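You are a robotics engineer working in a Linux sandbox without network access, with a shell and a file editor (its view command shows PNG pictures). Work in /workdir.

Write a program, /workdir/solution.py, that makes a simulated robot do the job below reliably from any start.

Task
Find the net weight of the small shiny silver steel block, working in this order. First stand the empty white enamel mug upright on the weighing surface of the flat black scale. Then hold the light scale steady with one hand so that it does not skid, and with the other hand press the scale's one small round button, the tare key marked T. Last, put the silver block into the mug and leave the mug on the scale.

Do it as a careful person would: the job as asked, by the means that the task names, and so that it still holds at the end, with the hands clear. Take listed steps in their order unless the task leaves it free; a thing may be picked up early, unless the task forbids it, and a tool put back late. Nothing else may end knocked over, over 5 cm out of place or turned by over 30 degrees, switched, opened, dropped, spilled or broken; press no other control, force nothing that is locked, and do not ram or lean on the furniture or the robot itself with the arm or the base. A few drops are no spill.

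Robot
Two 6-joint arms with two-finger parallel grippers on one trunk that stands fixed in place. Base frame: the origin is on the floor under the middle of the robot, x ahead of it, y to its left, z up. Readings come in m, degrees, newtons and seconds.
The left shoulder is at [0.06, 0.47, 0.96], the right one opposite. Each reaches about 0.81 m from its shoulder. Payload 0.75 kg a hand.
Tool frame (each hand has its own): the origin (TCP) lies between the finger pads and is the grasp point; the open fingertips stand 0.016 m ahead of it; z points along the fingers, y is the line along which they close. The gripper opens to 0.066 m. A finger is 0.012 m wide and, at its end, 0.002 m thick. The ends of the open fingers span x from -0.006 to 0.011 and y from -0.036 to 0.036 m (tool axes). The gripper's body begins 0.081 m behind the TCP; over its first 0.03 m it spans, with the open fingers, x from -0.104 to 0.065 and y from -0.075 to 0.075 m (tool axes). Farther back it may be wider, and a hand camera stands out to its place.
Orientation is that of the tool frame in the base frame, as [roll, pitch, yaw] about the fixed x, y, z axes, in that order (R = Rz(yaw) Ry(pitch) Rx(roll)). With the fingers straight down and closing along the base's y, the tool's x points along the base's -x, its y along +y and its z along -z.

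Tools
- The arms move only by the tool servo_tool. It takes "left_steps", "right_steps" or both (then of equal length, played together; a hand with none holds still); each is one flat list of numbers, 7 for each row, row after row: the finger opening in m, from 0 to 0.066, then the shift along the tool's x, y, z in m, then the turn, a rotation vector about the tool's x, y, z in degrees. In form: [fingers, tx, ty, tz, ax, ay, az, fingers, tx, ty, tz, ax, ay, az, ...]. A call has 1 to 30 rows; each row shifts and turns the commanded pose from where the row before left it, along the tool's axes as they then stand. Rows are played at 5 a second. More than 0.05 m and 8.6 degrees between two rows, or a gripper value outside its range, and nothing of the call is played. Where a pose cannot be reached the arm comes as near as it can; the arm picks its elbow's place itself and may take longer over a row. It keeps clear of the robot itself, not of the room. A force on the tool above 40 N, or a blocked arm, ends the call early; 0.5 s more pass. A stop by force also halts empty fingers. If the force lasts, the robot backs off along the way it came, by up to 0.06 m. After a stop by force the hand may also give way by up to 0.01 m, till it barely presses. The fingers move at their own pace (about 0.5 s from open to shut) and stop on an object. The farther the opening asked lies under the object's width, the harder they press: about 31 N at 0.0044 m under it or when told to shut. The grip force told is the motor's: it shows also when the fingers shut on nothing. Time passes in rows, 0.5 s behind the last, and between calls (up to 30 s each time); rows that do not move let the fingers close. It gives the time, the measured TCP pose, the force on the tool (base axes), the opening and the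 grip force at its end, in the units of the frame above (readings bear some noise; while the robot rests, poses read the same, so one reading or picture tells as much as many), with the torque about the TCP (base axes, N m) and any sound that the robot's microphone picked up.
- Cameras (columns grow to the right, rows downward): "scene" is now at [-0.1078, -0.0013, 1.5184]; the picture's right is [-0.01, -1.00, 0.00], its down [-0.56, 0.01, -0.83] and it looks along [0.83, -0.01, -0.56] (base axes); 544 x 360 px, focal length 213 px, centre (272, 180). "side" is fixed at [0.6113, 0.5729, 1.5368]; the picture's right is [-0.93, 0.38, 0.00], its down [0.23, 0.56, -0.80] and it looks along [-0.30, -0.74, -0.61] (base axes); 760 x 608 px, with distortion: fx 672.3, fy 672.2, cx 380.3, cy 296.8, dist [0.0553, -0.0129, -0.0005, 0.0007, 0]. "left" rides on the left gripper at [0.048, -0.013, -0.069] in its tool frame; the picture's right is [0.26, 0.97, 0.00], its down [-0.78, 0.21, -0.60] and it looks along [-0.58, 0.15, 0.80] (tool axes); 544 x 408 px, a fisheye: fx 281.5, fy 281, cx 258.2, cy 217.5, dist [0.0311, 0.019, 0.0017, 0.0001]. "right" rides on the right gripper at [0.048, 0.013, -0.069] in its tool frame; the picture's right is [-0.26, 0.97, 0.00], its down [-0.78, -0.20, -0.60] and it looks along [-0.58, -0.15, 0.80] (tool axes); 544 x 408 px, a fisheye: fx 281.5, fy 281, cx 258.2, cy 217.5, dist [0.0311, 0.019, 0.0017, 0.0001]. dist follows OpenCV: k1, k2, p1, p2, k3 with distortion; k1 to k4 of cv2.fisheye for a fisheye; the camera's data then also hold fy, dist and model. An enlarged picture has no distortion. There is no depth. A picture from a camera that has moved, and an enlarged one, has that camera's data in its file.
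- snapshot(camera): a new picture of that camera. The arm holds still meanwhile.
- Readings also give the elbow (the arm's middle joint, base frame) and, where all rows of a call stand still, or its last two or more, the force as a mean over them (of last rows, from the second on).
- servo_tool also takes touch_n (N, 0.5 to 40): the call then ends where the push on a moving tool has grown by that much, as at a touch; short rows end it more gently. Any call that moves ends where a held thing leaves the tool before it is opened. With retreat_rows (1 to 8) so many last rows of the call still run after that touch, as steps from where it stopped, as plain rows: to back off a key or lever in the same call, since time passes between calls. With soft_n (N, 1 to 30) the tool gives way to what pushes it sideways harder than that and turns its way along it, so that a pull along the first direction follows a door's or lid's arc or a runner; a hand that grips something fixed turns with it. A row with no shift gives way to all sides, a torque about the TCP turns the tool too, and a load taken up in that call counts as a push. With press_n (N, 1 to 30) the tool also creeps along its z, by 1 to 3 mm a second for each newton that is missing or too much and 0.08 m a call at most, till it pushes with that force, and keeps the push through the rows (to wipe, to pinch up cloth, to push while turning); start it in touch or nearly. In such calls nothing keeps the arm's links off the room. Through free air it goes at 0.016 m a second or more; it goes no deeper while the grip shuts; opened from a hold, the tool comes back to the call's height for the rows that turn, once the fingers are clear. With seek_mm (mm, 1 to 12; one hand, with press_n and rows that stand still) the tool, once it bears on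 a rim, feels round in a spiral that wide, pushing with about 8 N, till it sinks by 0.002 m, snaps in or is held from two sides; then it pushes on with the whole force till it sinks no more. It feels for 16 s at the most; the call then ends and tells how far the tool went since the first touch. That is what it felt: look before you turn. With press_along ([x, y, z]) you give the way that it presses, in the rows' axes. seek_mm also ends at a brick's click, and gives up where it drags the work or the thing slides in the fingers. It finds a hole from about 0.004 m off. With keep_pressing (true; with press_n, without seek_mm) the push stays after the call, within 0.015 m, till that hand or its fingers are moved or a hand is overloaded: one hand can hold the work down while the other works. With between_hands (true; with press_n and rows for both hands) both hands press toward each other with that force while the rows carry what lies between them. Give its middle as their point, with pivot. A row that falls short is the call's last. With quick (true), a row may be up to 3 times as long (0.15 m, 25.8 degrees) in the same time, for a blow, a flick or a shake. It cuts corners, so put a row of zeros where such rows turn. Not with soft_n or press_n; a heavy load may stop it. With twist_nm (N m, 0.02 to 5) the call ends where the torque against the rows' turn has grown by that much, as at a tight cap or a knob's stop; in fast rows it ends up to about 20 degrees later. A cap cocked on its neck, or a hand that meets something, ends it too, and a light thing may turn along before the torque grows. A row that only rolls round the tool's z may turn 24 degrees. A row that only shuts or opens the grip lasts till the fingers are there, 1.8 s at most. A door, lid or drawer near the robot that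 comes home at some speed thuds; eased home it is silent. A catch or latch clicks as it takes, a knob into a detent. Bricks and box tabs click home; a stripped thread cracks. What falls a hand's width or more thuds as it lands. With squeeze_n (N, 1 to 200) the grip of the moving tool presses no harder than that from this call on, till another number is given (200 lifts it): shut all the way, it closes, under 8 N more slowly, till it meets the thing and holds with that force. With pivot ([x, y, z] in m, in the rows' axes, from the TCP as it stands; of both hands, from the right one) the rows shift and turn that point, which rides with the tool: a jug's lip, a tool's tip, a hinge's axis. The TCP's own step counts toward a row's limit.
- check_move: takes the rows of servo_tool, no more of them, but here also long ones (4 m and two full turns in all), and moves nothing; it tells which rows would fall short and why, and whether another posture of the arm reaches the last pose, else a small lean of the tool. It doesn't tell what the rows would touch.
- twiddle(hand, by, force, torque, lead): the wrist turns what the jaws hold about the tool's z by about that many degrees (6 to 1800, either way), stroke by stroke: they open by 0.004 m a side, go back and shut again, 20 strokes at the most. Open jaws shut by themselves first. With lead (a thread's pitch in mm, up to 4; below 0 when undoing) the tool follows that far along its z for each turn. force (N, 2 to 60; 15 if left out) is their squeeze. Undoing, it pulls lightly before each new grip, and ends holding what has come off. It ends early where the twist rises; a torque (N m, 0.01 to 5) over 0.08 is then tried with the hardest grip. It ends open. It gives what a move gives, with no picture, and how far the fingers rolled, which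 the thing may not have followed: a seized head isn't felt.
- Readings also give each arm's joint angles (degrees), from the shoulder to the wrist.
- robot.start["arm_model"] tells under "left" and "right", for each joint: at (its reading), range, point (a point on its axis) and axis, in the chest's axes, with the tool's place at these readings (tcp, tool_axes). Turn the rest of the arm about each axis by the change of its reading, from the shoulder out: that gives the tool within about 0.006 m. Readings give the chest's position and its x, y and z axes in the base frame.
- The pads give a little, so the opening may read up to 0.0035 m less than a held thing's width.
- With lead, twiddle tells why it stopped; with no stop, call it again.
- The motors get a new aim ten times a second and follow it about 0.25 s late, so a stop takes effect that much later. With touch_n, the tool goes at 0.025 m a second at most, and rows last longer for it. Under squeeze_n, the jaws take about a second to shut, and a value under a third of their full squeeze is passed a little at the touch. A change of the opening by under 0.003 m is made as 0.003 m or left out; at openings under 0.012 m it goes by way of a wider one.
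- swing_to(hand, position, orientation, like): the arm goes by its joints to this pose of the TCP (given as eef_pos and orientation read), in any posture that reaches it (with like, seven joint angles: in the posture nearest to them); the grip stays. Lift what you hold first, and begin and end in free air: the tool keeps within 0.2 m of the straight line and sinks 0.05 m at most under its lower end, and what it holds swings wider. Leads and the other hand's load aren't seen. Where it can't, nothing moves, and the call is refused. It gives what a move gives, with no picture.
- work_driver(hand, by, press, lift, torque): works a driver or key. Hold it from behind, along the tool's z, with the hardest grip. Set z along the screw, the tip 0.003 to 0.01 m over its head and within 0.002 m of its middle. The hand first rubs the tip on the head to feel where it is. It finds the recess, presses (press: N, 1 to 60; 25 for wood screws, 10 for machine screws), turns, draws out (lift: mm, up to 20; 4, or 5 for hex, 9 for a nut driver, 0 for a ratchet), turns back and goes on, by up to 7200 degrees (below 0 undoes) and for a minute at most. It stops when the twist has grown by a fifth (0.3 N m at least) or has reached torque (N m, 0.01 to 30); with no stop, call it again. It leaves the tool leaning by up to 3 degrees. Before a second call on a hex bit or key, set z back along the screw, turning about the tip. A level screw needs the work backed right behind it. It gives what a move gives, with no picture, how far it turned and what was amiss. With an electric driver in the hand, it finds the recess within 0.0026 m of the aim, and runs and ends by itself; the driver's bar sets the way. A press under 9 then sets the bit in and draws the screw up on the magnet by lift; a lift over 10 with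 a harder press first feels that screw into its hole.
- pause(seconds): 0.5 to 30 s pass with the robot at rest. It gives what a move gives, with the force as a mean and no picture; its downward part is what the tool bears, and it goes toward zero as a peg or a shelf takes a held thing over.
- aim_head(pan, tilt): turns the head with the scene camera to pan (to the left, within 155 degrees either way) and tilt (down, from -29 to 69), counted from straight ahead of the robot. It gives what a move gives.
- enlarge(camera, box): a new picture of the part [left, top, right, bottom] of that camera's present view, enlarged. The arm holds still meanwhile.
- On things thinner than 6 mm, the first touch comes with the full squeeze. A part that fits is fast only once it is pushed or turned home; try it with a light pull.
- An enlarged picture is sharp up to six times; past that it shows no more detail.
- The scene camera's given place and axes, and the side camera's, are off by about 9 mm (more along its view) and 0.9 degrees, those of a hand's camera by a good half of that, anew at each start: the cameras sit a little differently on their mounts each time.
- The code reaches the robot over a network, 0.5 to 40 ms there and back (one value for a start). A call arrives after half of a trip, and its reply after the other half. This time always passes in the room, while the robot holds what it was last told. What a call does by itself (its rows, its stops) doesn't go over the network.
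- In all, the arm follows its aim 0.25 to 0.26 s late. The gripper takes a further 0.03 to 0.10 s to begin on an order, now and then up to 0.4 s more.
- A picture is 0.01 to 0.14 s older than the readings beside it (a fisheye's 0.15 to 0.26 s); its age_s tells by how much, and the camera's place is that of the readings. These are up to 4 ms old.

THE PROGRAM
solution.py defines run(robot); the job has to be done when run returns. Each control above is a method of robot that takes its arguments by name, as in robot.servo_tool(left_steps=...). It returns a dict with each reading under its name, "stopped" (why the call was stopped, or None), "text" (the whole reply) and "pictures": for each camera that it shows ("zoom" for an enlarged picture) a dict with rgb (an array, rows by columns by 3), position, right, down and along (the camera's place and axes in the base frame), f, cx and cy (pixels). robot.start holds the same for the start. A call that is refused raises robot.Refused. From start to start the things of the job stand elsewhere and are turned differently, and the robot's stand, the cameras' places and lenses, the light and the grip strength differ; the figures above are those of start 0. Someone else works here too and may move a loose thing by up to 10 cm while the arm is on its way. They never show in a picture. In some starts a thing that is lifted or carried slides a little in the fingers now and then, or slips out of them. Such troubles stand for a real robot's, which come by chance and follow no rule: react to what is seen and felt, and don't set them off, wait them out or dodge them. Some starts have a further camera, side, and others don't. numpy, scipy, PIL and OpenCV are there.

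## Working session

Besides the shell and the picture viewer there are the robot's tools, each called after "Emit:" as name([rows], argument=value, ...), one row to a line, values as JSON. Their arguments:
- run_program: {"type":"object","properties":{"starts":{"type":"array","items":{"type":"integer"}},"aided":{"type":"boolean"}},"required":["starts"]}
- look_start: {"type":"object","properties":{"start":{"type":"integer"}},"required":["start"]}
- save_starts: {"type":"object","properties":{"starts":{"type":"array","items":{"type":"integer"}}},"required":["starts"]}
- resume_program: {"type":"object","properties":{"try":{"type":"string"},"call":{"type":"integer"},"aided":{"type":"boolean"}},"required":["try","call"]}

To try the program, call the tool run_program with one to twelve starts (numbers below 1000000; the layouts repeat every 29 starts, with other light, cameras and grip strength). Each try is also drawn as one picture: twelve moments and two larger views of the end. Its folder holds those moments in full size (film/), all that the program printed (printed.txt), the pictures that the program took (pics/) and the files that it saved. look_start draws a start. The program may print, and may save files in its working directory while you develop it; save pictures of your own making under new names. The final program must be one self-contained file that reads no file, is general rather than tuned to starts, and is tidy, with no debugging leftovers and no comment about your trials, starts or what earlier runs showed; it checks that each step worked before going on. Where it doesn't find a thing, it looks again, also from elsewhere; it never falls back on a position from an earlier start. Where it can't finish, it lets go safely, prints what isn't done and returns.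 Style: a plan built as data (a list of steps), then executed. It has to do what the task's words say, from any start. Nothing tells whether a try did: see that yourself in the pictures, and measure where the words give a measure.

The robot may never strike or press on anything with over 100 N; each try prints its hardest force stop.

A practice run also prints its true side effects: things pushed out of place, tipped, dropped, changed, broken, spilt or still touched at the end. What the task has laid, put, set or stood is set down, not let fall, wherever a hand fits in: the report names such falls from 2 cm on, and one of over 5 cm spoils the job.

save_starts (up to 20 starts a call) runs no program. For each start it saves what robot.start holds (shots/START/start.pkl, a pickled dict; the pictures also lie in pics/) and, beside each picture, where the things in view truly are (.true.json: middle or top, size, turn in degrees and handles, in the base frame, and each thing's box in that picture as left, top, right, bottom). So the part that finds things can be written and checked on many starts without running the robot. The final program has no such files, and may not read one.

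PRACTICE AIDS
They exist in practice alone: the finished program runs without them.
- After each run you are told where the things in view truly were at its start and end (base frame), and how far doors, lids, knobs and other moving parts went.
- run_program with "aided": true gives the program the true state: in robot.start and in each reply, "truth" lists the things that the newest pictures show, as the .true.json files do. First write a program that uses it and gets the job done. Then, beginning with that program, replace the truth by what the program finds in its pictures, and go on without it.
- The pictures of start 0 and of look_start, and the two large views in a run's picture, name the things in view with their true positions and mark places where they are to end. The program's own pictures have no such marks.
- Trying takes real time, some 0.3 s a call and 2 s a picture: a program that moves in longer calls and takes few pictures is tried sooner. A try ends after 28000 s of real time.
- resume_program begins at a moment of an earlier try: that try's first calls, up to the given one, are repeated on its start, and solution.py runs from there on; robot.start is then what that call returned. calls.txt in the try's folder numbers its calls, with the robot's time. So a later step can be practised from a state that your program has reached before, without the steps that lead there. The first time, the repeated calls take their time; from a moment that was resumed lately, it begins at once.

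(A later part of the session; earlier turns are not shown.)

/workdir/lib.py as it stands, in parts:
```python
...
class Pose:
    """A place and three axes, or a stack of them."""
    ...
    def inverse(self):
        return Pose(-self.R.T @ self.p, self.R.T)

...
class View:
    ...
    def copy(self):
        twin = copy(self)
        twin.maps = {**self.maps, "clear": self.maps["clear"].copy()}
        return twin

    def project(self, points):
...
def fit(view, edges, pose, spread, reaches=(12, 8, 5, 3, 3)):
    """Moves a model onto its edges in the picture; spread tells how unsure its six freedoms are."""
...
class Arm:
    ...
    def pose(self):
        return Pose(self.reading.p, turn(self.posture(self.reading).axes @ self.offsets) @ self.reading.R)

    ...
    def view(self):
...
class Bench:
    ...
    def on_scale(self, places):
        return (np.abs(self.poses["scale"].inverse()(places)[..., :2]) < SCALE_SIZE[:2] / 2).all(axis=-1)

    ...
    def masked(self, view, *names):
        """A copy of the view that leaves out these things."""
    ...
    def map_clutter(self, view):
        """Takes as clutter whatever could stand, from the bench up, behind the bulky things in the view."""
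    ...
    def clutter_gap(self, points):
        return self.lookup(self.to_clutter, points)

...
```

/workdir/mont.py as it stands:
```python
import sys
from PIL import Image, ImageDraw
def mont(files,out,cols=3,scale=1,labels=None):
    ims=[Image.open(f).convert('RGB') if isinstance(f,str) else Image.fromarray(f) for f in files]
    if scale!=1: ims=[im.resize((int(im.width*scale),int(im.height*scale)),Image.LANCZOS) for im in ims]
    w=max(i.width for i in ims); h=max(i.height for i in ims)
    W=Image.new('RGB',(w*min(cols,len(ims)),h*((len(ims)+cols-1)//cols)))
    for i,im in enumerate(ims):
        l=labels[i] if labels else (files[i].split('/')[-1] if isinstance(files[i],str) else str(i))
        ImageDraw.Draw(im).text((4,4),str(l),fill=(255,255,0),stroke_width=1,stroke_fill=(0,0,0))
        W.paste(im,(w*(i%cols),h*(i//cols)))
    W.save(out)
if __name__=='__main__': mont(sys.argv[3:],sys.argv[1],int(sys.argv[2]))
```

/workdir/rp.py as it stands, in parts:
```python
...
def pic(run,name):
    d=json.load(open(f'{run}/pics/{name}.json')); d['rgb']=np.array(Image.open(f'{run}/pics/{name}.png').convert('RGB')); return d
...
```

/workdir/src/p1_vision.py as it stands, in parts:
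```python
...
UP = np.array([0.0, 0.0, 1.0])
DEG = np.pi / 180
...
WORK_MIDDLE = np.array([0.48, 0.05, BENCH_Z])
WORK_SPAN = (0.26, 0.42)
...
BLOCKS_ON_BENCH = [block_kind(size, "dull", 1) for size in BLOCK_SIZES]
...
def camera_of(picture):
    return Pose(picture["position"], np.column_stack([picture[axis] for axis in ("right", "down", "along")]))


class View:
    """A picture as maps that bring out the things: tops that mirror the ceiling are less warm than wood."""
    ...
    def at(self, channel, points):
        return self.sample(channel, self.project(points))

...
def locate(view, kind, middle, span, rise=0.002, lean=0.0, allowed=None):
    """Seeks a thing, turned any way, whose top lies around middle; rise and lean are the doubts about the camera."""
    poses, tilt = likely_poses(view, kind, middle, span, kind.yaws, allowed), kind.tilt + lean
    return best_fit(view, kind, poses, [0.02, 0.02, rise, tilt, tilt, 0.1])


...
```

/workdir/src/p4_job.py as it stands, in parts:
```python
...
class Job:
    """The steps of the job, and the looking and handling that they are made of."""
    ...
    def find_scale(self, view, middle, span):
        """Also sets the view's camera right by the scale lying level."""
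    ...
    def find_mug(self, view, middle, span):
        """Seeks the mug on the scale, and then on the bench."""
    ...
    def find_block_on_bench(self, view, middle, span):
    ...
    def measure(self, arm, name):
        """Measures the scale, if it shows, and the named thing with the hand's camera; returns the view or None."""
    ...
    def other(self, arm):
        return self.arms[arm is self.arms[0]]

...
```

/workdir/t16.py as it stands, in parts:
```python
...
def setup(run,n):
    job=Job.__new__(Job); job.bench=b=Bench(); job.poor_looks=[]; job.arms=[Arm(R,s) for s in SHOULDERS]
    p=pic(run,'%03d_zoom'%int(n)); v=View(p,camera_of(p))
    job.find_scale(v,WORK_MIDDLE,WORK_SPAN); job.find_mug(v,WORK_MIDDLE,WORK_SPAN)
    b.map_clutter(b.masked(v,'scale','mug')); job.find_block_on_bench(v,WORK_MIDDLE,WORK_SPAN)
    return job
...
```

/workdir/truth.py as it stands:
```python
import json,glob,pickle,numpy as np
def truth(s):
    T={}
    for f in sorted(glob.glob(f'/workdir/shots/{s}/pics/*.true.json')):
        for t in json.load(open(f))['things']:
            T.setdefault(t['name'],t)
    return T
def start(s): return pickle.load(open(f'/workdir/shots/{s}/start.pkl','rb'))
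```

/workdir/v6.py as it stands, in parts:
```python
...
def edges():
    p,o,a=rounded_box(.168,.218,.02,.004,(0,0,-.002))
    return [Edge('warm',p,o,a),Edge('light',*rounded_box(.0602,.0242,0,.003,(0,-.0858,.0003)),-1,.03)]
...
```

View /tmp/m.png

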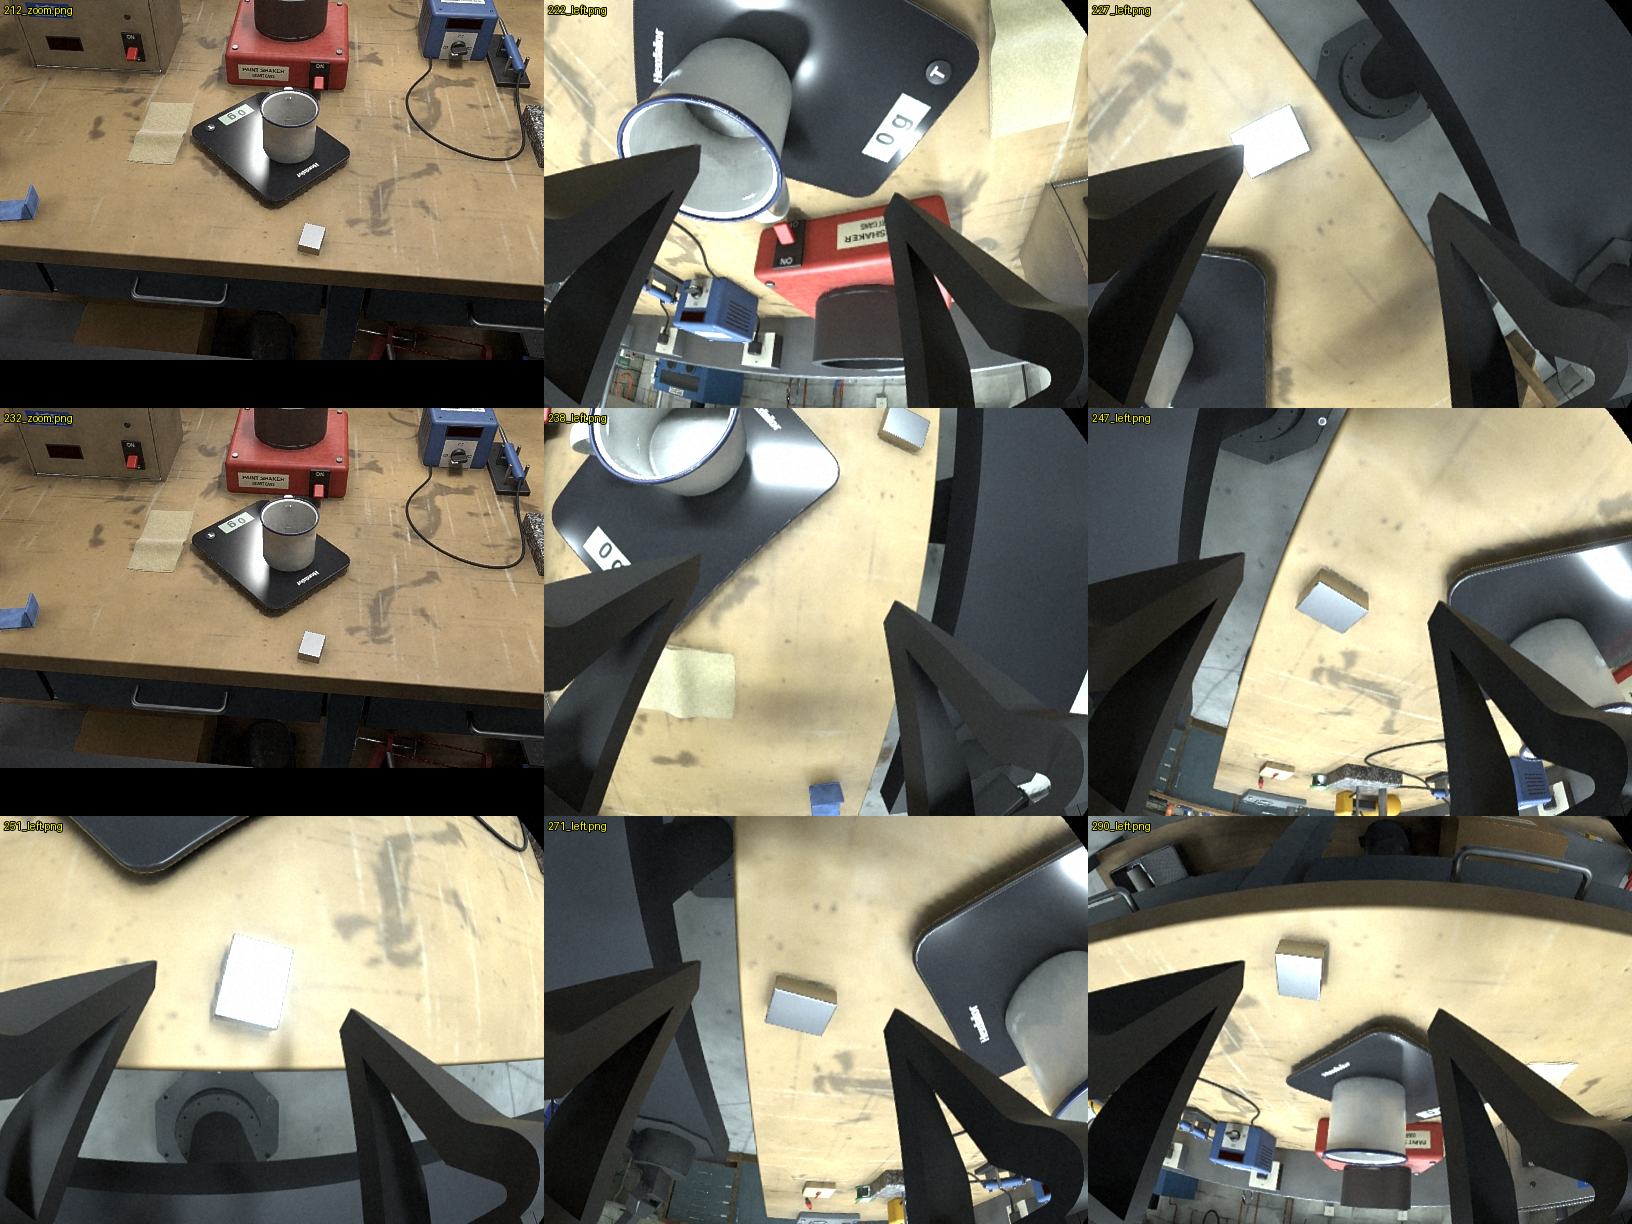

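View /tmp/m2.png

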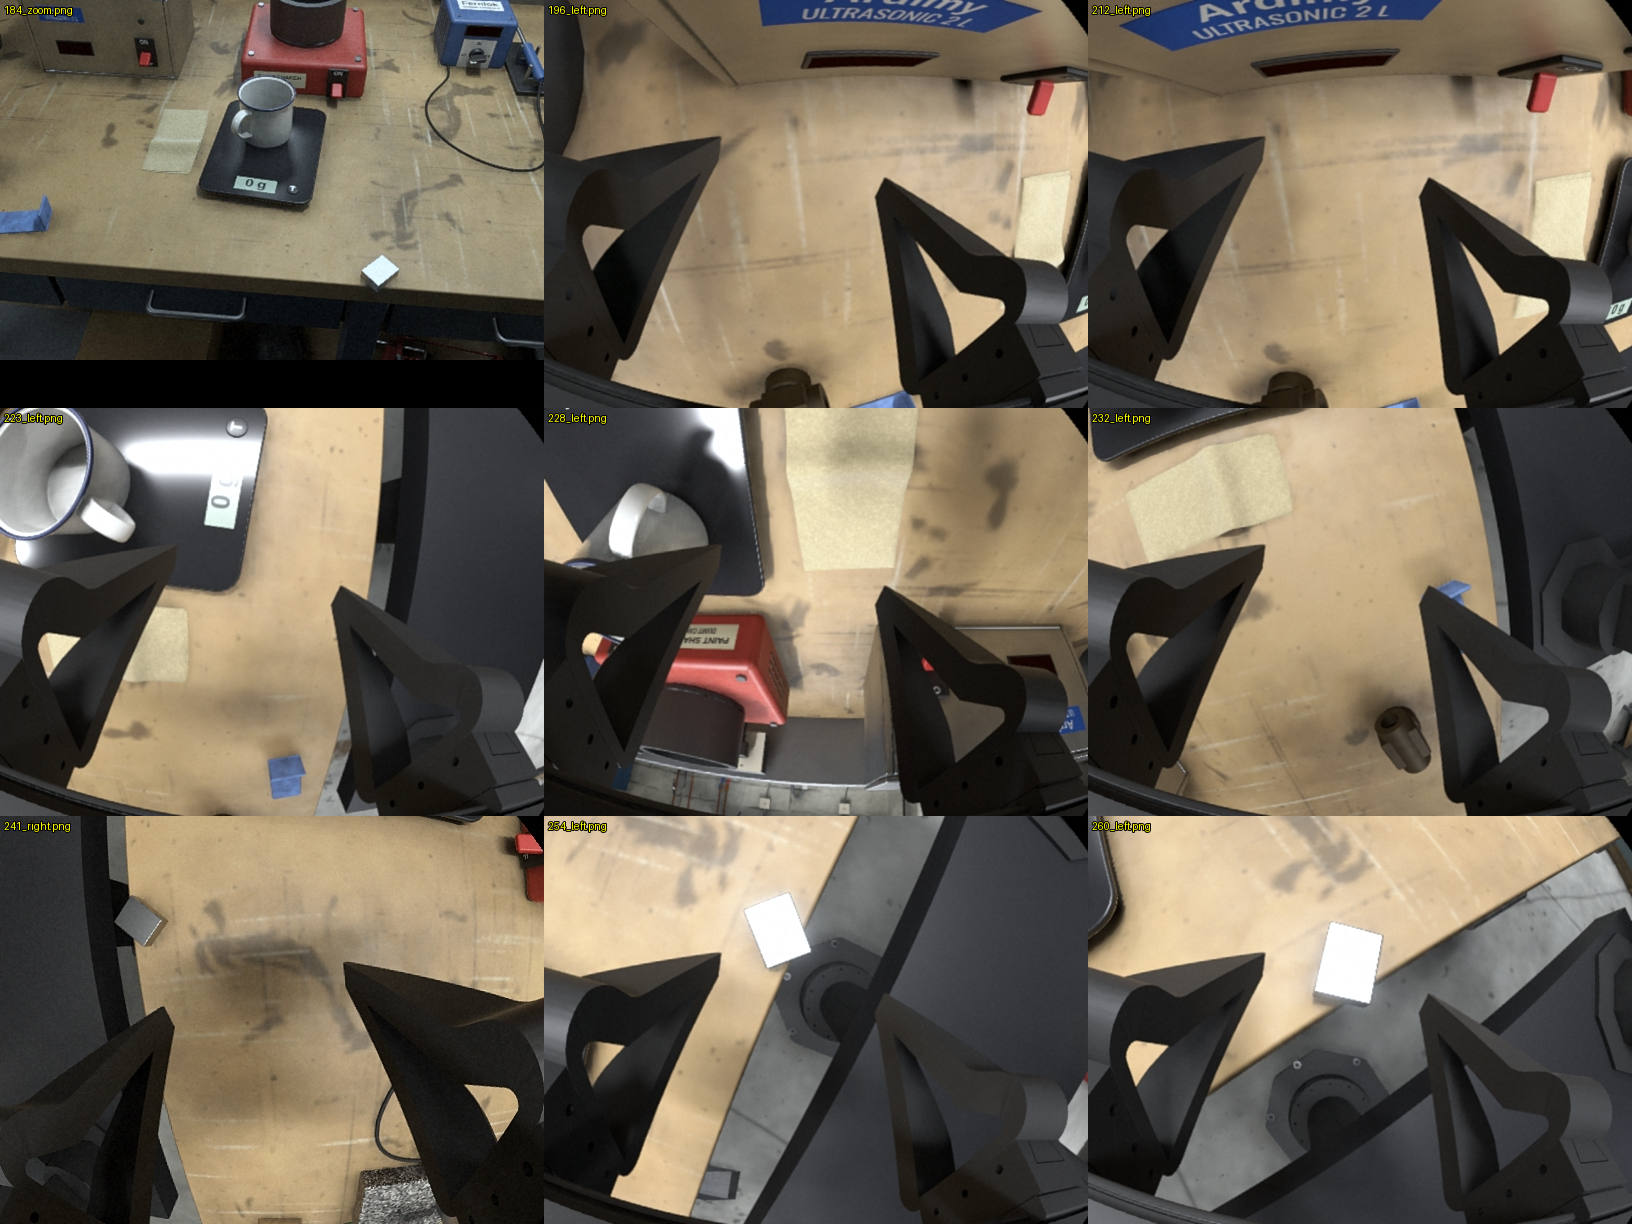

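```bash
cd /workdir; sed -n 260,345p src/p1_vision.py; cat > t22.py <<'E'
import sys; from t16 import *
for run,ns in (('runs/041_start1047',(184,212,232,257,276)),('runs/041_start1038',(156,184,201,218))):
  for n in ns:
    try: job=setup(run,n)
    except Exception as e: print(n,e); continue
    b=job.bench
    p=pic(run,'%03d_zoom'%n); v=View(p,camera_of(p)); job.find_scale(v,WORK_MIDDLE,WORK_SPAN); b.map_clutter(b.masked(v,'scale','mug'))
    rest=b.masked(v,'mug','scale')
    allowed=lambda places:(np.abs(v.at("warm", places)) < 0.16)& ~b.on_scale(places) & (b.clutter_gap(places) > 0.015)
    print(run[-4:],n,'block' in b.poses and ((b.poses['block'].p*1e3).round(),round(b.poses['block'].yaw/DEG),b.kinds['block'].size))
    for k in BLOCKS_ON_BENCH:
        f=locate(rest,k,np.array([*WORK_MIDDLE[:2],b.z])+UP*k.size[2],WORK_SPAN,allowed=allowed)
        print('    ',k.size,f and ((f.pose.p*1e3).round(),round(f.pose.yaw/DEG),round(f.share,2),f.count))
E
python t22.py
```

```text
    else:
        response = gaussian_filter1d(profile, 3, axis=1, truncate=2)
        response -= gaussian_filter1d(profile, 8, axis=1, truncate=1.5)
    visible = np.isfinite(response[:, len(steps) // 2])
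    response = np.nan_to_num(response)
    rated = response * (np.abs(steps) <= reach) / (1 + (steps / reach) ** 2)
    best = np.clip(rated.argmax(axis=1), 1, len(steps) - 2)
    a, b, c = (response[np.arange(len(pixels)), best + k] for k in (-1, 0, 1))
    offset = steps[best] + 0.25 * np.clip((c - a) / np.maximum(2 * b - a - c, 1e-9), -1, 1)
    return pixels + offset[:, None] * normal, normal, visible & (b > edge.contrast), visible


def fit(view, edges, pose, spread, reaches=(12, 8, 5, 3, 3)):
    """Moves a model onto its edges in the picture; spread tells how unsure its six freedoms are."""
    x, spread = np.zeros(6), np.array(spread, float)
    points = np.vstack([edge.points for edge in edges])
    for reach in reaches:
        traces = [trace(view, edge, pose.nudged(x), reach) for edge in edges]
        target, normal, found, visible = map(np.concatenate, zip(*traces))

        def miss(x):
            return ((view.project(pose.nudged(x)(points)) - target) * normal).sum(axis=1)

        for _ in range(4):
            r = miss(x)
            J = np.column_stack([(miss(x + 1e-5 * d) - r) / 1e-5 for d in np.eye(6)])
            weight = found / (1 + (r / (0.3 * reach)) ** 2) ** 2
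            H = J.T @ (J * weight[:, None]) + np.diag(spread ** -2)
            x -= np.linalg.solve(H, J.T @ (weight * r) + x / spread ** 2)
    count = (found & (np.abs(miss(x)) < 1.5)).sum()
    return Fit(pose.nudged(x), count / max(visible.sum(), 1), count, np.linalg.inv(H))


def best_fit(view, kind, poses, spread):
    """The best fit from these poses, with or without the kind's inner edge, if enough shows to fix its place."""
    fits = []
    for pose, last in product(poses, range(len(kind.edges))):
        pixels = np.ptp(view.project(pose(np.eye(3) * (2 * kind.step + 0.1 * spread[3]))), axis=0).max()
        found = fit(view, kind.edges[:last + 1], pose, spread, np.geomspace(np.clip(pixels, 4, 24), 3, 5).round())
        doubt = np.sqrt(np.trace(found.covariance[:2, :2]))
        if found.share > kind.share and found.count >= 20 and doubt < 0.003 + 0.015 * kind.size.max():
            fits.append(found)
    return max(fits, key=lambda f: f.share * f.count, default=None)


def locate(view, kind, middle, span, rise=0.002, lean=0.0, allowed=None):
    """Seeks a thing, turned any way, whose top lies around middle; rise and lean are the doubts about the camera."""
    poses, tilt = likely_poses(view, kind, middle, span, kind.yaws, allowed), kind.tilt + lean
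    return best_fit(view, kind, poses, [0.02, 0.02, rise, tilt, tilt, 0.1])


def relocate(view, kind, known, rise, lean):
    """Seeks a thing near its known pose."""
    yaws, tilt = known.yaw + kind.yaws[:3] - kind.yaws[:3].mean(), kind.tilt + lean
    poses = [known, *likely_poses(view, kind, known.p, (0.035, 0.035), yaws)]
    return best_fit(view, kind, poses, [0.02, 0.02, rise, tilt, tilt, 0.02 + tilt])


def display_evidence(view, scale):
    """How much the picture speaks for the display lying where this pose puts it; a dark spot speaks against it."""
    edge = SCALE.edges[1]
    dark = np.mean(view.at("light", scale(edge.points - 0.003 * edge.outward)[None]) < 0.28)
    found = fit(view, [edge], scale, [0.002, 0.002, 1e-4, 1e-3, 1e-3, 0.01], (6, 3))
    return (1 - dark) * (found.count / len(edge.points)) ** 2 - 0.5 * dark


FONT = """
.+###+. .+##+.. .+###+. .+###+. ...+#+. +####+. .+###+. +#####+ .+###+. .+###+. ....... .+#++#+
+##+##+ +###+.. +#++##+ +#++##+ ..+###. +#+++.. +##++#+ .+++##+ +#+.+#+ +#++##+ ....... +#+.+#+
+#+.+#+ ++##+.. ++..+#+ ++..+#+ ..####. +#+.... +#+..+. ....#+. +#+.+#+ +#..+#+ ....... +#..+#+
+#+.+#+ ..+#+.. ...+##. ..++#+. .+#+##. +####+. +#+##+. ...+#+. .+###+. +#+.+#+ ....... +#..+#+
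+#+.+#+ ..+#+.. ..+##+. ..+##+. +#++##. +#++##+ +##+##+ ..+#+.. .####+. +#####+ .+++++. +#+.+#+
+#+.+#+ ..+#+.. .+##+.. ...+##+ ##++##+ ....+#+ +#+..#+ ..+#+.. +#..+#+ .++++#+ .+###+. .##+##+
+#+.+#+ ..+#+.. +##.... ++..+#+ +#####+ ++..+#+ +#+.+#+ ..##... +#..+#+ .+..+#+ ....... ..+++#+
.#####. ++###++ +##++++ +##+##+ ...+##. +##+##. +##+##+ .+#+... +##+##+ +##+##. ....... .++.+#.
.++#+.. +#####+ +#####+ .+###+. ....++. .+##+.. .+###+. .+#+... .+###+. .+##+.. ....... .+###+.
"""
FONT_DOTS = np.array([[".+#".index(dot) for dot in word] for word in FONT.split()]).reshape(9, 12, 7)
GLYPHS = dict(zip("0123456789-g", FONT_DOTS.swapaxes(0, 1)))


def standardised(cells):
    flat = cells.reshape(len(cells), -1)
    return unit(flat - flat.mean(axis=1, keepdims=True))


1047 184 (array([351., -22., 916.]), 15, array([0., 0., 0.]))
     [0. 0. 0.] (array([351., -22., 916.]), 15, np.float64(1.0), np.int64(44))
     [0. 0. 0.] None
     [0. 0. 0.] None
1047 212 (array([343., -11., 916.]), -11, array([0., 0., 0.]))
     [0. 0. 0.] (array([343., -11., 916.]), -11, np.float64(1.0), np.int64(44))
     [0. 0. 0.] None
     [0. 0. 0.] None
1047 232 (array([342., -11., 916.]), 167, array([0., 0., 0.]))
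     [0. 0. 0.] (array([342., -11., 916.]), 167, np.float64(1.0), np.int64(44))
     [0. 0. 0.] None
     [0. 0. 0.] None
1047 257 (array([342., -11., 916.]), -11, array([0., 0., 0.]))
     [0. 0. 0.] (array([342., -11., 916.]), -11, np.float64(1.0), np.int64(44))
     [0. 0. 0.] (array([235., -89., 930.]), 169, np.float64(0.68), np.int64(23))
     [0. 0. 0.] None
1047 276 (array([342., -11., 916.]), -11, array([0., 0., 0.]))
     [0. 0. 0.] (array([342., -11., 916.]), -11, np.float64(1.0), np.int64(44))
     [0. 0. 0.] None
     [0. 0. 0.] None
1038 156 (array([ 303., -135.,  916.]), 154, array([0., 0., 0.]))
     [0. 0. 0.] (array([ 303., -135.,  916.]), 154, np.float64(0.86), np.int64(38))
     [0. 0. 0.] (array([669., 427., 930.]), 90, np.float64(0.91), np.int64(31))
     [0. 0. 0.] (array([655., 463., 940.]), 100, np.float64(0.81), np.int64(21))
1038 184 (array([669., 467., 930.]), 91, array([0., 0., 0.]))
     [0. 0. 0.] (array([ 294., -100.,  915.]), 129, np.float64(0.73), np.int64(32))
     [0. 0. 0.] (array([669., 467., 930.]), 91, np.float64(0.88), np.int64(30))
     [0. 0. 0.] (array([655., 464., 940.]), 80, np.float64(0.81), np.int64(21))
1038 201 (array([669., 425., 930.]), 90, array([0., 0., 0.]))
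     [0. 0. 0.] (array([ 294., -100.,  915.]), 129, np.float64(0.73), np.int64(32))
     [0. 0. 0.] (array([669., 425., 930.]), 90, np.float64(0.91), np.int64(31))
     [0. 0. 0.] (array([655., 463., 940.]), 100, np.float64(0.81), np.int64(21))
1038 218 (array([669., 467., 930.]), 91, array([0., 0., 0.]))
     [0. 0. 0.] (array([ 294., -100.,  915.]), 129, np.float64(0.73), np.int64(32))
     [0. 0. 0.] (array([669., 467., 930.]), 91, np.float64(0.88), np.int64(30))
     [0. 0. 0.] (array([654., 463., 940.]), 80, np.float64(0.81), np.int64(21))
```

```bash
cd /workdir; cat rp.py; cat runs/041_start1047/pics/251_left.json | head -c 900; sed -n 345,440p src/p1_vision.py
```

```text
# replay survey on saved zooms: rp.py RUN n1 n2 ...
import sys,json,numpy as np,cv2
from PIL import Image
import lib; from lib import *
from mont import mont
np.set_printoptions(precision=1,suppress=True,linewidth=170)
def pic(run,name):
    d=json.load(open(f'{run}/pics/{name}.json')); d['rgb']=np.array(Image.open(f'{run}/pics/{name}.png').convert('RGB')); return d
if __name__=='__main__':
    run=sys.argv[1]; job=Job.__new__(Job); job.bench=Bench(); job.poor_looks=[]; ims=[]; lab=[]
    for n in sys.argv[2:]:
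        p=pic(run,'%03d_zoom'%int(n)); v=View(p,camera_of(p))
        ok=job.find_scale(v,WORK_MIDDLE,WORK_SPAN); m=job.find_mug(v,WORK_MIDDLE,WORK_SPAN); b=job.bench
        S,M=b.poses['scale'],b.poses['mug']
        print(n,ok,m,'scale',S.p*1e3,'%.0f'%(S.yaw/DEG),'ev %.2f'%b.end_evidence,'mug',M.p*1e3,'off',(S.inverse()(M.p)-SCALE_PAN)*1e3,job.mug_stands())
        im=p['rgb'].copy()
        for P,K,c in((S,SCALE,(0,255,0)),(M,MUG,(255,0,255))):
            for u in v.project(P(np.vstack([e.points for e in K.edges]))): cv2.circle(im,(int(u[0]),int(u[1])),0,c,-1)
        u=v.project(S.p).astype(int); ims.append(cv2.resize(im[max(u[1]-70,0):u[1]+50,max(u[0]-80,0):u[0]+80],None,fx=2,fy=2)); lab.append(n)
    mont(ims,'/tmp/b.png',4,1,lab)
{"position": [0.2809, 0.0239, 1.0447], "right": [-0.0248, -0.9803, 0.1962], "down": [-0.9981, 0.0132, -0.0599], "along": [0.0561, -0.1973, -0.9788], "f": 281.5, "cx": 258.2, "cy": 217.5, "fy": 281.0, "dist": [0.0311, 0.019, 0.0017, 0.0001], "model": "fisheye", "age_s": 0.22}
def read_display(view, scale):
    """The grams on the display, by the centred line of glyphs that fits it best; None if none fits well."""
    frame = fit(view, SCALE.edges[1:], scale, [0.003, 0.003, 0.001, 0.005, 0.005, 0.02], (8, 5, 3))
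    rows, columns = lattice(np.linspace(0.34, -0.34, 18), np.linspace(-0.465, 0.465, 14)).T.swapaxes(1, 2)
    shifts = box_points([-0.001, -0.001, 0], [0.001, 0.001, 0], (5, 5, 1))[:, None, None]
    lines = []
    for form in ("0 g", "00 g", "000 g", "0000 g", "-0 g", "-00 g", "-000 g"):
        widths = np.array([{"0": 0.556, "-": 0.333, " ": 0.278, "g": 0.611}[sign] for sign in form])
        size, text, matches = min(0.0216, 0.0518 / widths.sum()), "", []
        for sign, width, middle in zip(form, widths, np.cumsum(widths) - widths / 2 - widths.sum() / 2):
            if sign != " ":
                cell = size * np.dstack([middle + width * columns, rows + (-0.085 if sign == "g" else 0.097), 0 * rows])
                ink = -view.at("light", frame.pose(SCALE_DISPLAY + cell + shifts).reshape(len(shifts), -1, 3))
                names = "0123456789" if sign == "0" else sign
                dots, glyphs = ink.reshape(-1, 9, 2, 7, 2).mean(axis=(2, 4)), np.array([GLYPHS[n] for n in names])
                match = np.nan_to_num(standardised(dots) @ standardised(glyphs).T).max(axis=0)
                text += names[match.argmax()]
                matches.append(match.max())
        lines.append((min(matches), text))
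    match, text = max(lines)
    return int(text[:-1]) if match > 0.65 else None


def mark_bench(view):
    """Adds two maps to a view from above: the bare top and the bulky things on it. What was hidden counts as bare."""
    maps = view.maps
    ground = WORK_MIDDLE + lattice(np.arange(-0.12, 0.15, 0.01), np.arange(-0.35, 0.35, 0.01), [0])[:, :, 0]
    warm, red, light = (np.nanmedian(view.at(name, ground)) for name in ("warm", "red", "light"))
    wood = (maps["warm"] > 0.55 * warm) & (np.abs(maps["red"] - red / warm * maps["warm"]) < 0.12)
    wood &= maps["light"] > 0.4 * light
    outlines = cv2.findContours(wood.astype(np.uint8), cv2.RETR_EXTERNAL, cv2.CHAIN_APPROX_SIMPLE)[0]
    outline = max(outlines, key=cv2.contourArea)
    top = cv2.erode(cv2.fillConvexPoly(np.zeros(wood.shape, np.uint8), cv2.convexHull(outline), 1), np.ones((7, 7)))
    bare = wood | ((top > 0) & (maps["clear"] == 0))
    foreign = cv2.morphologyEx(top * ~bare, cv2.MORPH_OPEN, np.ones((5, 5)))
    _, labels, stats, _ = cv2.connectedComponentsWithStats(foreign)
    small = view.project(WORK_MIDDLE + box_points(0, [0.06, 0.06, 0.02]))
    small_area = cv2.contourArea(cv2.convexHull(small.astype(np.float32)))
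    maps["bare"], maps["clear"] = bare.astype(np.float32), np.ones_like(maps["clear"])
    maps["bulky"] = (foreign * (stats[labels, cv2.CC_STAT_AREA] > small_area)).astype(np.float32)


def with_handle(view, rim, known):
    """The mug's pose, turned to where the handle shows whiter than both its sides; in doubt, as it is known."""
    bearings = np.arange(0, 360, 3) * DEG
    arch = np.column_stack([[0.052, 0.058, 0.064, 0.069, 0.072], np.zeros(5), [-0.012, -0.012, -0.015, -0.021, -0.028]])

    def whiteness(aside):
        points = [level(rim, b)(arch + [0, aside, 0]) for b in bearings]
        return view.at("light", points) - view.at("warm", points)

    contrast = np.minimum(*(whiteness(0.003 * side) - whiteness(0.011 * side) for side in (1, -1)))
    score = gaussian_filter1d(np.nan_to_num(np.clip(contrast, -0.05, 0.25)).mean(axis=1), 1, mode="wrap")
    if known:
        score += 0.09 * np.exp(4 * (np.cos(bearings - known.yaw) - 1))
    return level(rim, bearings[score.argmax()])


def finger_edge(opening):
    """The silhouette of both fingers' ends for the hand's own camera, in the tool frame."""
    lines = []
    for s in (1, -1):
        front, back = [0.0085, s * (opening / 2 + 0.0014), 0.016], [-0.0014, s * opening / 2, 0.016]
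        for start, along, outward, lengths in (
                (front, [0.198, s * 0.445, -1], [0, s, 0.4], np.linspace(0.002, 0.04, 20)),
                (back, [-0.379, s * 0.108, -1], [-1, -s, 0.3], np.linspace(0.002, 0.04, 20)),
                (back, [1, 0, 0], [0, 0, 1], np.linspace(0.002, 0.008, 5))):
            lines += [(start + d * np.array(along), outward, along) for d in lengths]
    return Edge("light", 1, 0.04, *np.swapaxes(lines, 0, 1))


def fit_mount(picture, mount, opening):
    """The camera's true place in the tool frame, from where it sees the fingers."""
    view, edge = View(picture, mount), finger_edge(opening)
    shifts = lattice(*[np.arange(-0.018, 0.0181, 0.0015)] * 3).reshape(-1, 1, 3)
    inner, outer = (view.at("light", (edge.points + k * edge.outward)[::2] + shifts) for k in (-0.001, 0.001))
    best = shifts[agreement(edge, inner, None, outer).sum(axis=1).argmax(), 0]
    found = fit(view, [edge], Pose(best), [0.003] * 3 + [0.006] * 3, (8, 6, 4, 3))
    return found._replace(pose=found.pose.inverse() * mount)
```

```bash
cd /workdir; cat > replay.py <<'E'
# replay a try's looks offline: Replay(run).hand('227_left','block') / .head(212)
import sys,json,numpy as np,cv2,importlib,os
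m=importlib.import_module(os.environ.get('LIB','lib'))
from rp import pic
from truth import start
from scipy.spatial.transform import Rotation
np.set_printoptions(precision=1,suppress=True,linewidth=170)
S0=start(0)
NOM={s:m.Pose(S0[s+'_eef_pos'],Rotation.from_euler('xyz',S0[s+'_orientation'],degrees=True).as_matrix()).inverse()*m.camera_of(S0['pictures'][s]) for s in m.SHOULDERS}
def reply(side,p,width=.066):
    P=m.camera_of(p)*NOM[side].inverse()
    return {side+'_eef_pos':P.p,side+'_orientation':Rotation.from_matrix(P.R).as_euler('xyz',degrees=True),side+'_width':width,'text':'','pictures':{side:p}}
class Replay:
    def __init__(s,run):
        s.run=run; a,b=(reply(x,pic(run,'000_'+x)) for x in m.SHOULDERS); s.start={**a,**b,'pictures':{**a['pictures'],**b['pictures']}}
        s.job=m.Job(s)
    def pause(s,**k): return s.now
    def snapshot(s,**k): return s.now
    def head(s,n):
        j=s.job; p=pic(s.run,'%03d_zoom'%n); v=m.View(p,m.camera_of(p))
        j.find_scale(v,m.WORK_MIDDLE,m.WORK_SPAN); j.find_mug(v,m.WORK_MIDDLE,m.WORK_SPAN)
        j.bench.map_clutter(j.bench.masked(v,'scale','mug')); j.find_block_on_bench(v,m.WORK_MIDDLE,m.WORK_SPAN)
    def arm(s,name):
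        side=name.split('_')[1]; s.now=reply(side,pic(s.run,name)); arm=s.job.arms[side=='right']
        o=s.job.other(arm); o.aim=o.home; return arm
    def hand(s,name,thing): return s.job.measure(s.arm(name),thing)
E
cat > t23.py <<'E'
from replay import *
r=Replay('runs/041_start1047'); j=r.job
bf=m.best_fit; verbose=[0]
def best_fit(view,kind,poses,spread):
    poses=list(poses)
    if verbose[0] and kind is not m.SCALE and kind is not m.MUG:
        for pose in poses:
            pixels = np.ptp(view.project(pose(np.eye(3) * (2 * kind.step + 0.1 * spread[3]))), axis=0).max()
            f=m.fit(view,kind.edges,pose,spread,np.geomspace(np.clip(pixels, 4, 24), 3, 5).round())
            print('      from',pose.p*1e3,round(pose.yaw/m.DEG),'->',f.pose.p*1e3,round(f.pose.yaw/m.DEG),'%.2f'%f.share,f.count,np.array(spread)*1e3)
        im=view.lens['rgb'].copy()
        for pose,c in zip(poses[:2],((255,0,0),(0,160,0))):
            for u in view.project(pose(kind.edges[0].points)): cv2.circle(im,(int(u[0]),int(u[1])),1,c,-1)
        ims.append(im)
    return bf(view,kind,poses,spread)
m.best_fit=best_fit; ims=[]
for st in [5,98,('113_left','scale'),('138_left','scale'),('142_left','scale'),167,('174_left','scale'),('178_left','block'),184,('189_left','scale'),('193_left','block'),('198_left','block'),212,('217_left','scale'),('222_left','scale'),('227_left','block'),232,('242_left','scale'),('247_left','block'),('251_left','block'),257,('267_left','scale'),('271_left','block'),276,('286_left','scale'),('290_left','block'),('295_left','block')]:
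    verbose[0]=not isinstance(st,int)
    if isinstance(st,int): r.head(st); ok=''
    else: ok=bool(r.hand(*st))
    b=j.bench.poses; print(st,ok,'scale',b['scale'].p*1e3,round(b['scale'].yaw/m.DEG),'block',b['block'].p*1e3,round(b['block'].yaw/m.DEG),'offs',j.arms[0].offsets/m.DEG)
from mont import mont; mont(ims,'/tmp/m.png',3)
E
python t23.py
```

```text
5  scale [525.2  62.4 918. ] 134 block [350.8 -22.3 915.7] 15 offs [0. 0. 0. 0. 0.]
98  scale [527.7  64.3 918. ] 135 block [351.1 -22.4 915.7] 15 offs [0. 0. 0. 0. 0.]
('113_left', 'scale') True scale [504.8  77.5 919.8] 135 block [328.2  -9.2 917.5] 15 offs [-0.1  0.8 -1.   0.6  0.5]
('138_left', 'scale') True scale [504.7  80.7 920.8] 135 block [328.1  -5.9 918.5] 15 offs [-0.1  0.8 -0.8  0.6  0.5]
('142_left', 'scale') True scale [503.7  80.8 920.7] 135 block [327.1  -5.9 918.4] 15 offs [-0.1  0.9 -0.8  0.6  0.5]
167  scale [527.8  64.8 918. ] 135 block [350.7 -22.4 915.7] 15 offs [-0.1  0.9 -0.8  0.6  0.5]
('174_left', 'scale') True scale [506.9  80.7 921.4] 135 block [329.8  -6.5 919.1] 15 offs [-0.1  0.9 -1.   0.6  0.5]
      from [329.8  -6.5 919.1] 15 -> [328.4  -7.1 918.3] 16 0.64 28 [20. 20.  4.  5.  5. 25.]
      from [329.8  -8.  919.1] 15 -> [328.4  -7.1 918.3] 16 0.64 28 [20. 20.  4.  5.  5. 25.]
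      from [319.3 -11.  919.1] 15 -> [319.   -9.9 919.1] 16 0.23 10 [20. 20.  4.  5.  5. 25.]
      from [307.3 -12.5 919.1] 5 -> [304.7 -11.4 919.1] 5 0.27 12 [20. 20.  4.  5.  5. 25.]
('178_left', 'block') False scale [506.9  80.7 921.4] 135 block [329.8  -6.5 919.1] 15 offs [-0.1  0.9 -1.   0.6  0.5]
184  scale [527.8  64.8 918. ] 135 block [350.7 -22.4 915.7] 15 offs [-0.1  0.9 -1.   0.6  0.5]
('189_left', 'scale') True scale [506.7  80.5 921.3] 135 block [329.6  -6.7 919. ] 15 offs [-0.1  0.9 -1.   0.6  0.5]
      from [329.6  -6.7 919. ] 15 -> [326.1  -9.  919.3] 15 1.00 44 [20. 20.  4.  5.  5. 25.]
      from [325.1  -9.7 919. ] 15 -> [326.1  -9.  919.3] 15 1.00 44 [20. 20.  4.  5.  5. 25.]
      from [335.6  -8.2 919. ] 15 -> [335.2  -6.8 918.8] 15 0.45 20 [20. 20.  4.  5.  5. 25.]
      from [314.6 -12.7 919. ] 25 -> [314.8 -12.6 919.1] 24 0.20 9 [20. 20.  4.  5.  5. 25.]
('193_left', 'block') True scale [506.7  80.5 921.3] 135 block [326.1  -9.  919.3] 15 offs [-0.1  0.9 -1.   0.6  0.5]
      from [326.1  -9.  919.3] 15 -> [324.  -14.5 919. ] 15 0.75 33 [20. 20.  4.  5.  5. 25.]
      from [323.1 -16.5 919.3] 15 -> [324.  -14.5 919. ] 15 0.75 33 [20. 20.  4.  5.  5. 25.]
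      from [312.6 -19.5 919.3] 25 -> [312.2 -18.7 919.3] 25 0.07 3 [20. 20.  4.  5.  5. 25.]
      from [299.1 -21.  919.3] 5 -> [295.8 -19.1 919.3] 5 0.20 9 [20. 20.  4.  5.  5. 25.]
('198_left', 'block') True scale [506.7  80.5 921.3] 135 block [324.  -14.5 919. ] 15 offs [-0.1  0.9 -1.   0.6  0.5]
212  scale [528.   64.8 918. ] 135 block [342.5 -11.  915.7] -11 offs [-0.1  0.9 -1.   0.6  0.5]
('217_left', 'scale') True scale [504.6  79.4 919.5] 135 block [319.    3.7 917.2] -11 offs [-0.   0.8 -1.2  0.7  0.8]
('222_left', 'scale') True scale [506.6  79.9 921.4] 135 block [321.1   4.2 919. ] -11 offs [-0.   0.8 -1.3  0.7  0.8]
      from [321.1   4.2 919. ] -11 -> [318.9   2.8 917.5] -12 0.61 22 [20. 20.  4.  5.  5. 25.]
      from [318.1   2.7 919. ] -11 -> [318.9   2.8 917.5] -12 0.61 22 [20. 20.  4.  5.  5. 25.]
      from [301.6   4.2 919. ] -1 -> [300.2   4.5 919. ] -1 0.30 13 [20. 20.  4.  5.  5. 25.]
      from [328.6   1.2 919. ] -1 -> [328.6   1.9 919. ] -1 0.13 4 [20. 20.  4.  5.  5. 25.]
('227_left', 'block') False scale [506.6  79.9 921.4] 135 block [321.1   4.2 919. ] -11 offs [-0.   0.8 -1.3  0.7  0.8]
232  scale [527.2  64.7 918. ] 135 block [341.8 -11.  915.7] 167 offs [-0.   0.8 -1.3  0.7  0.8]
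('242_left', 'scale') True scale [506.3  79.5 921.5] 135 block [320.8   3.8 919.2] 167 offs [-0.   0.8 -1.3  0.7  0.8]
      from [320.8   3.8 919.2] 167 -> [320.5   2.1 917.6] 168 1.00 44 [20. 20.  4.  5.  5. 25.]
      from [319.3   2.3 919.2] 167 -> [320.5   2.1 917.6] 168 1.00 44 [20. 20.  4.  5.  5. 25.]
      from [301.3   6.8 919.2] 177 -> [299.9   7.1 919.9] 178 0.48 21 [20. 20.  4.  5.  5. 25.]
      from [329.8   0.8 919.2] 177 -> [330.    2.2 919.4] 177 0.34 15 [20. 20.  4.  5.  5. 25.]
('247_left', 'block') True scale [506.3  79.5 921.5] 135 block [320.5   2.1 917.6] 168 offs [-0.   0.8 -1.3  0.7  0.8]
      from [320.5   2.1 917.6] 168 -> [320.5   2.1 917.6] 168 0.00 0 [20. 20.  4.  5.  5. 25.]
      from [311.5  -3.9 917.6] 168 -> [311.8  -2.8 919.3] 167 0.27 12 [20. 20.  4.  5.  5. 25.]
      from [295.   -0.9 917.6] 178 -> [293.1  -0.9 917.7] 178 0.16 7 [20. 20.  4.  5.  5. 25.]
      from [322.   -5.4 917.6] 168 -> [322.   -5.4 917.6] 167 0.07 3 [20. 20.  4.  5.  5. 25.]
('251_left', 'block') False scale [506.3  79.5 921.5] 135 block [320.5   2.1 917.6] 168 offs [-0.   0.8 -1.3  0.7  0.8]
257  scale [527.9  64.8 918. ] 135 block [342.3 -10.9 915.7] -11 offs [-0.   0.8 -1.3  0.7  0.8]
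('267_left', 'scale') True scale [506.4  79.6 921.6] 135 block [320.8   3.9 919.2] -11 offs [-0.   0.8 -1.3  0.7  0.8]
      from [320.8   3.9 919.2] -11 -> [321.2   1.4 916.4] -12 1.00 44 [20. 20.  4.  5.  5. 25.]
      from [320.8   3.9 919.2] -21 -> [320.9   2.5 917.8] -18 0.82 36 [20. 20.  4.  5.  5. 25.]
      from [307.3   5.4 919.2] -1 -> [305.3   6.  919.6] -2 0.32 14 [20. 20.  4.  5.  5. 25.]
      from [331.3   2.4 919.2] -21 -> [330.9   0.8 919. ] -20 0.41 18 [20. 20.  4.  5.  5. 25.]
('271_left', 'block') True scale [506.4  79.6 921.6] 135 block [321.2   1.4 916.4] -12 offs [-0.   0.8 -1.3  0.7  0.8]
276  scale [527.6  64.8 918. ] 135 block [341.8 -11.  915.7] -11 offs [-0.   0.8 -1.3  0.7  0.8]
('286_left', 'scale') True scale [506.3  79.7 921.4] 135 block [320.6   3.9 919.1] -11 offs [-0.   0.8 -1.3  0.7  0.8]
      from [320.6   3.9 919.1] -11 -> [316.3   0.6 918.2] -12 1.00 44 [20. 20.  4.  5.  5. 25.]
      from [314.6   0.9 919.1] -21 -> [315.6   0.8 918.9] -18 0.73 32 [20. 20.  4.  5.  5. 25.]
      from [329.6  -2.1 919.1] -21 -> [316.1   0.7 918.4] -19 0.68 30 [20. 20.  4.  5.  5. 25.]
      from [304.1   2.4 919.1] -1 -> [314.    2.5 920.4] -2 0.55 24 [20. 20.  4.  5.  5. 25.]
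('290_left', 'block') True scale [506.3  79.7 921.4] 135 block [316.3   0.6 918.2] -12 offs [-0.   0.8 -1.3  0.7  0.8]
      from [316.3   0.6 918.2] -12 -> [313.1   1.3 918.2] -12 0.09 4 [20. 20.  4.  5.  5. 25.]
      from [310.3  -2.4 918.2] -12 -> [312.2  -2.8 918.2] -12 0.07 3 [20. 20.  4.  5.  5. 25.]
      from [295.3  -0.9 918.2] -2 -> [292.9  -0.8 918.2] -1 0.18 8 [20. 20.  4.  5.  5. 25.]
      from [295.3  26.1 918.2] -2 -> [293.4  26.2 918.2] -1 0.23 9 [20. 20.  4.  5.  5. 25.]
('295_left', 'block') False scale [506.3  79.7 921.4] 135 block [316.3   0.6 918.2] -12 offs [-0.   0.8 -1.3  0.7  0.8]
```

View /tmp/m.png

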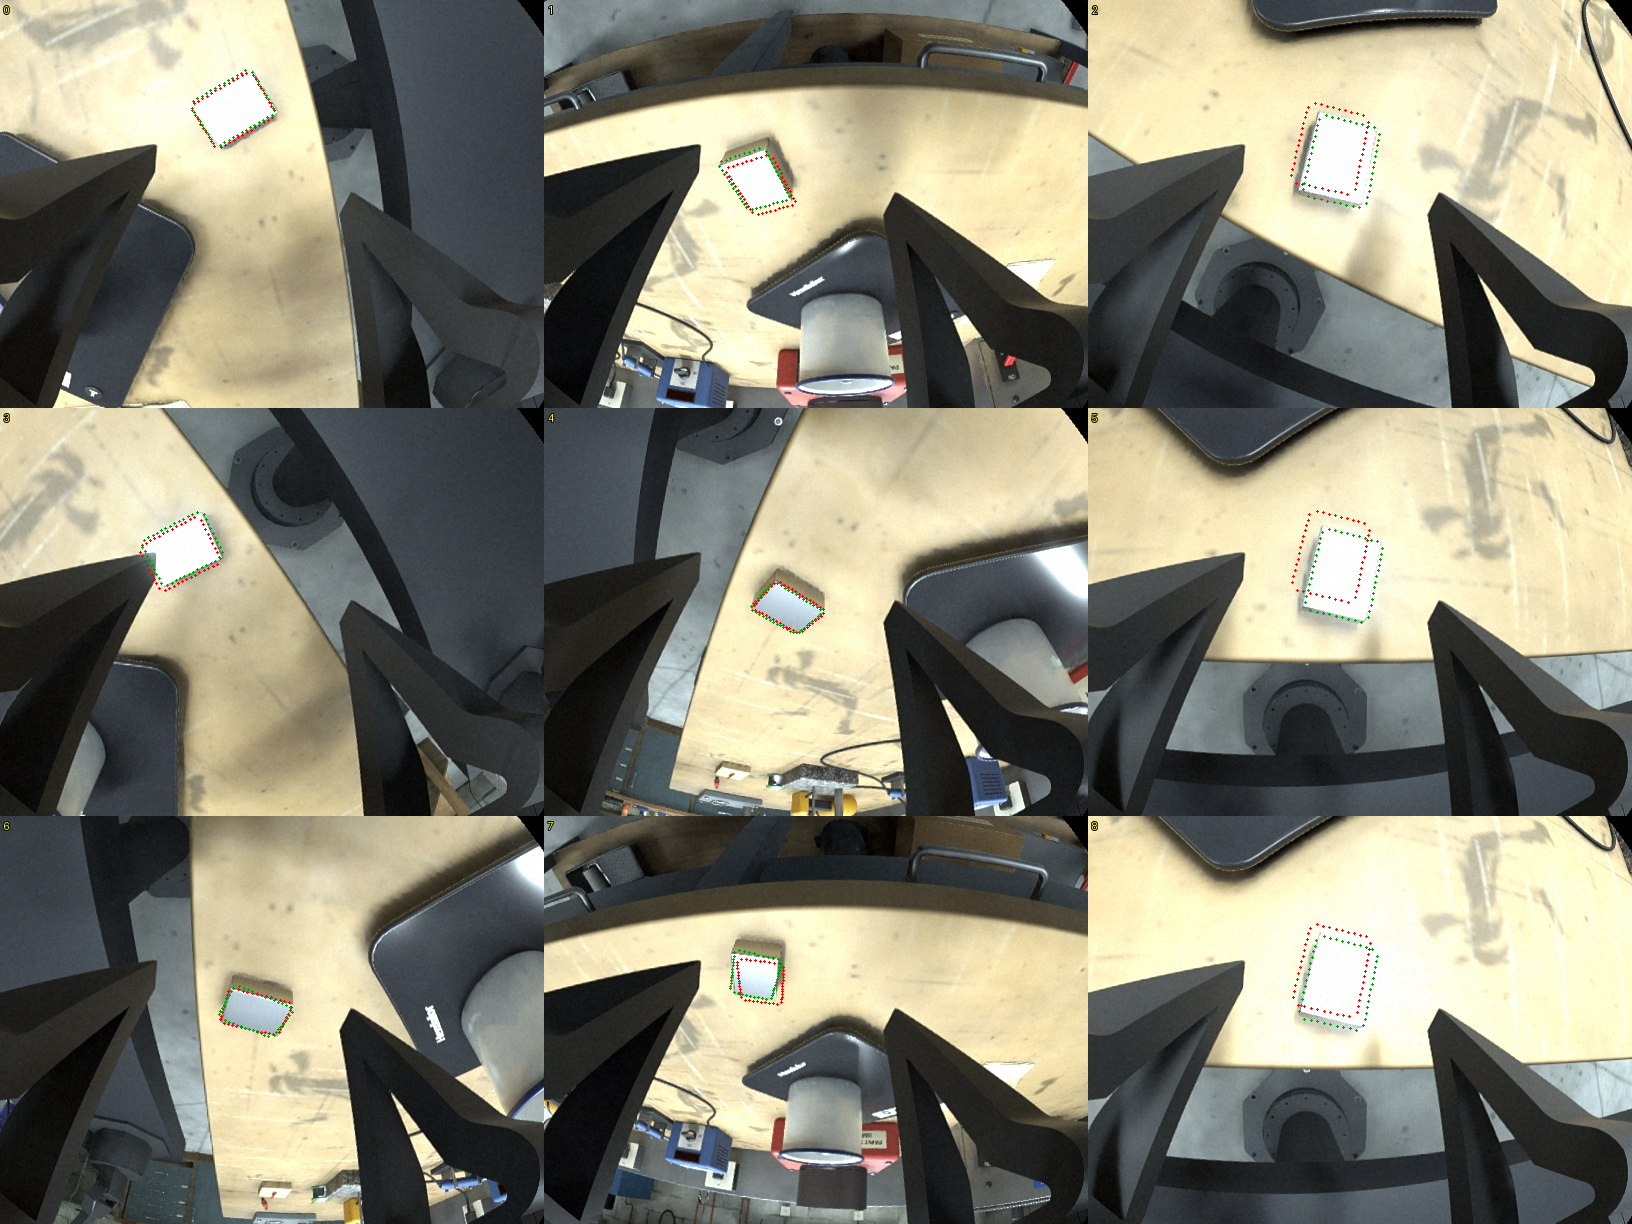

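```bash
cd /workdir; python - <<'E'
from rp import *
for n,row,cols in (('251_left',160,range(278,304,2)),('295_left',165,range(272,298,2)),('178_left',100,range(184,206,2))):
    p=pic('runs/041_start1047',n)['rgb']; print(n); print(p[row,list(cols)].T)
E
ls t*.py | tr '\n' ' '; grep -l "'locate'" *.py
```

```text
251_left
[[254 255 255 255 255 232 255 251 255 255 255 255 255]
 [253 254 255 253 255 234 255 252 255 254 255 255 255]
 [253 255 255 253 255 231 247 239 237 232 230 230 224]]
295_left
[[255 255 255 252 253 253 255 255 254 250 249 255 254]
 [255 254 255 252 253 255 255 255 255 253 247 255 254]
 [254 253 255 254 253 253 255 255 255 254 251 255 252]]
178_left
[[252 255 254 251 254 255 255 249 254 255 254]
 [254 255 254 251 252 255 255 250 255 255 255]
 [239 244 237 234 235 238 238 239 253 255 255]]
t1.py t10.py t11.py t12.py t13.py t14.py t15.py t16.py t17.py t2.py t20.py t21.py t22.py t23.py t3.py t4.py t5.py t6.py t7.py t8.py t9.py tr.py truth.py bc.py
bh.py
dev.py
ds.py
el.py
ev.py
mc.py
ms.py
ms5.py
ms6.py
mv.py
o1.py
o4.py
pv.py
rb.py
rf.py
rh.py
t13.py
t20.py
```

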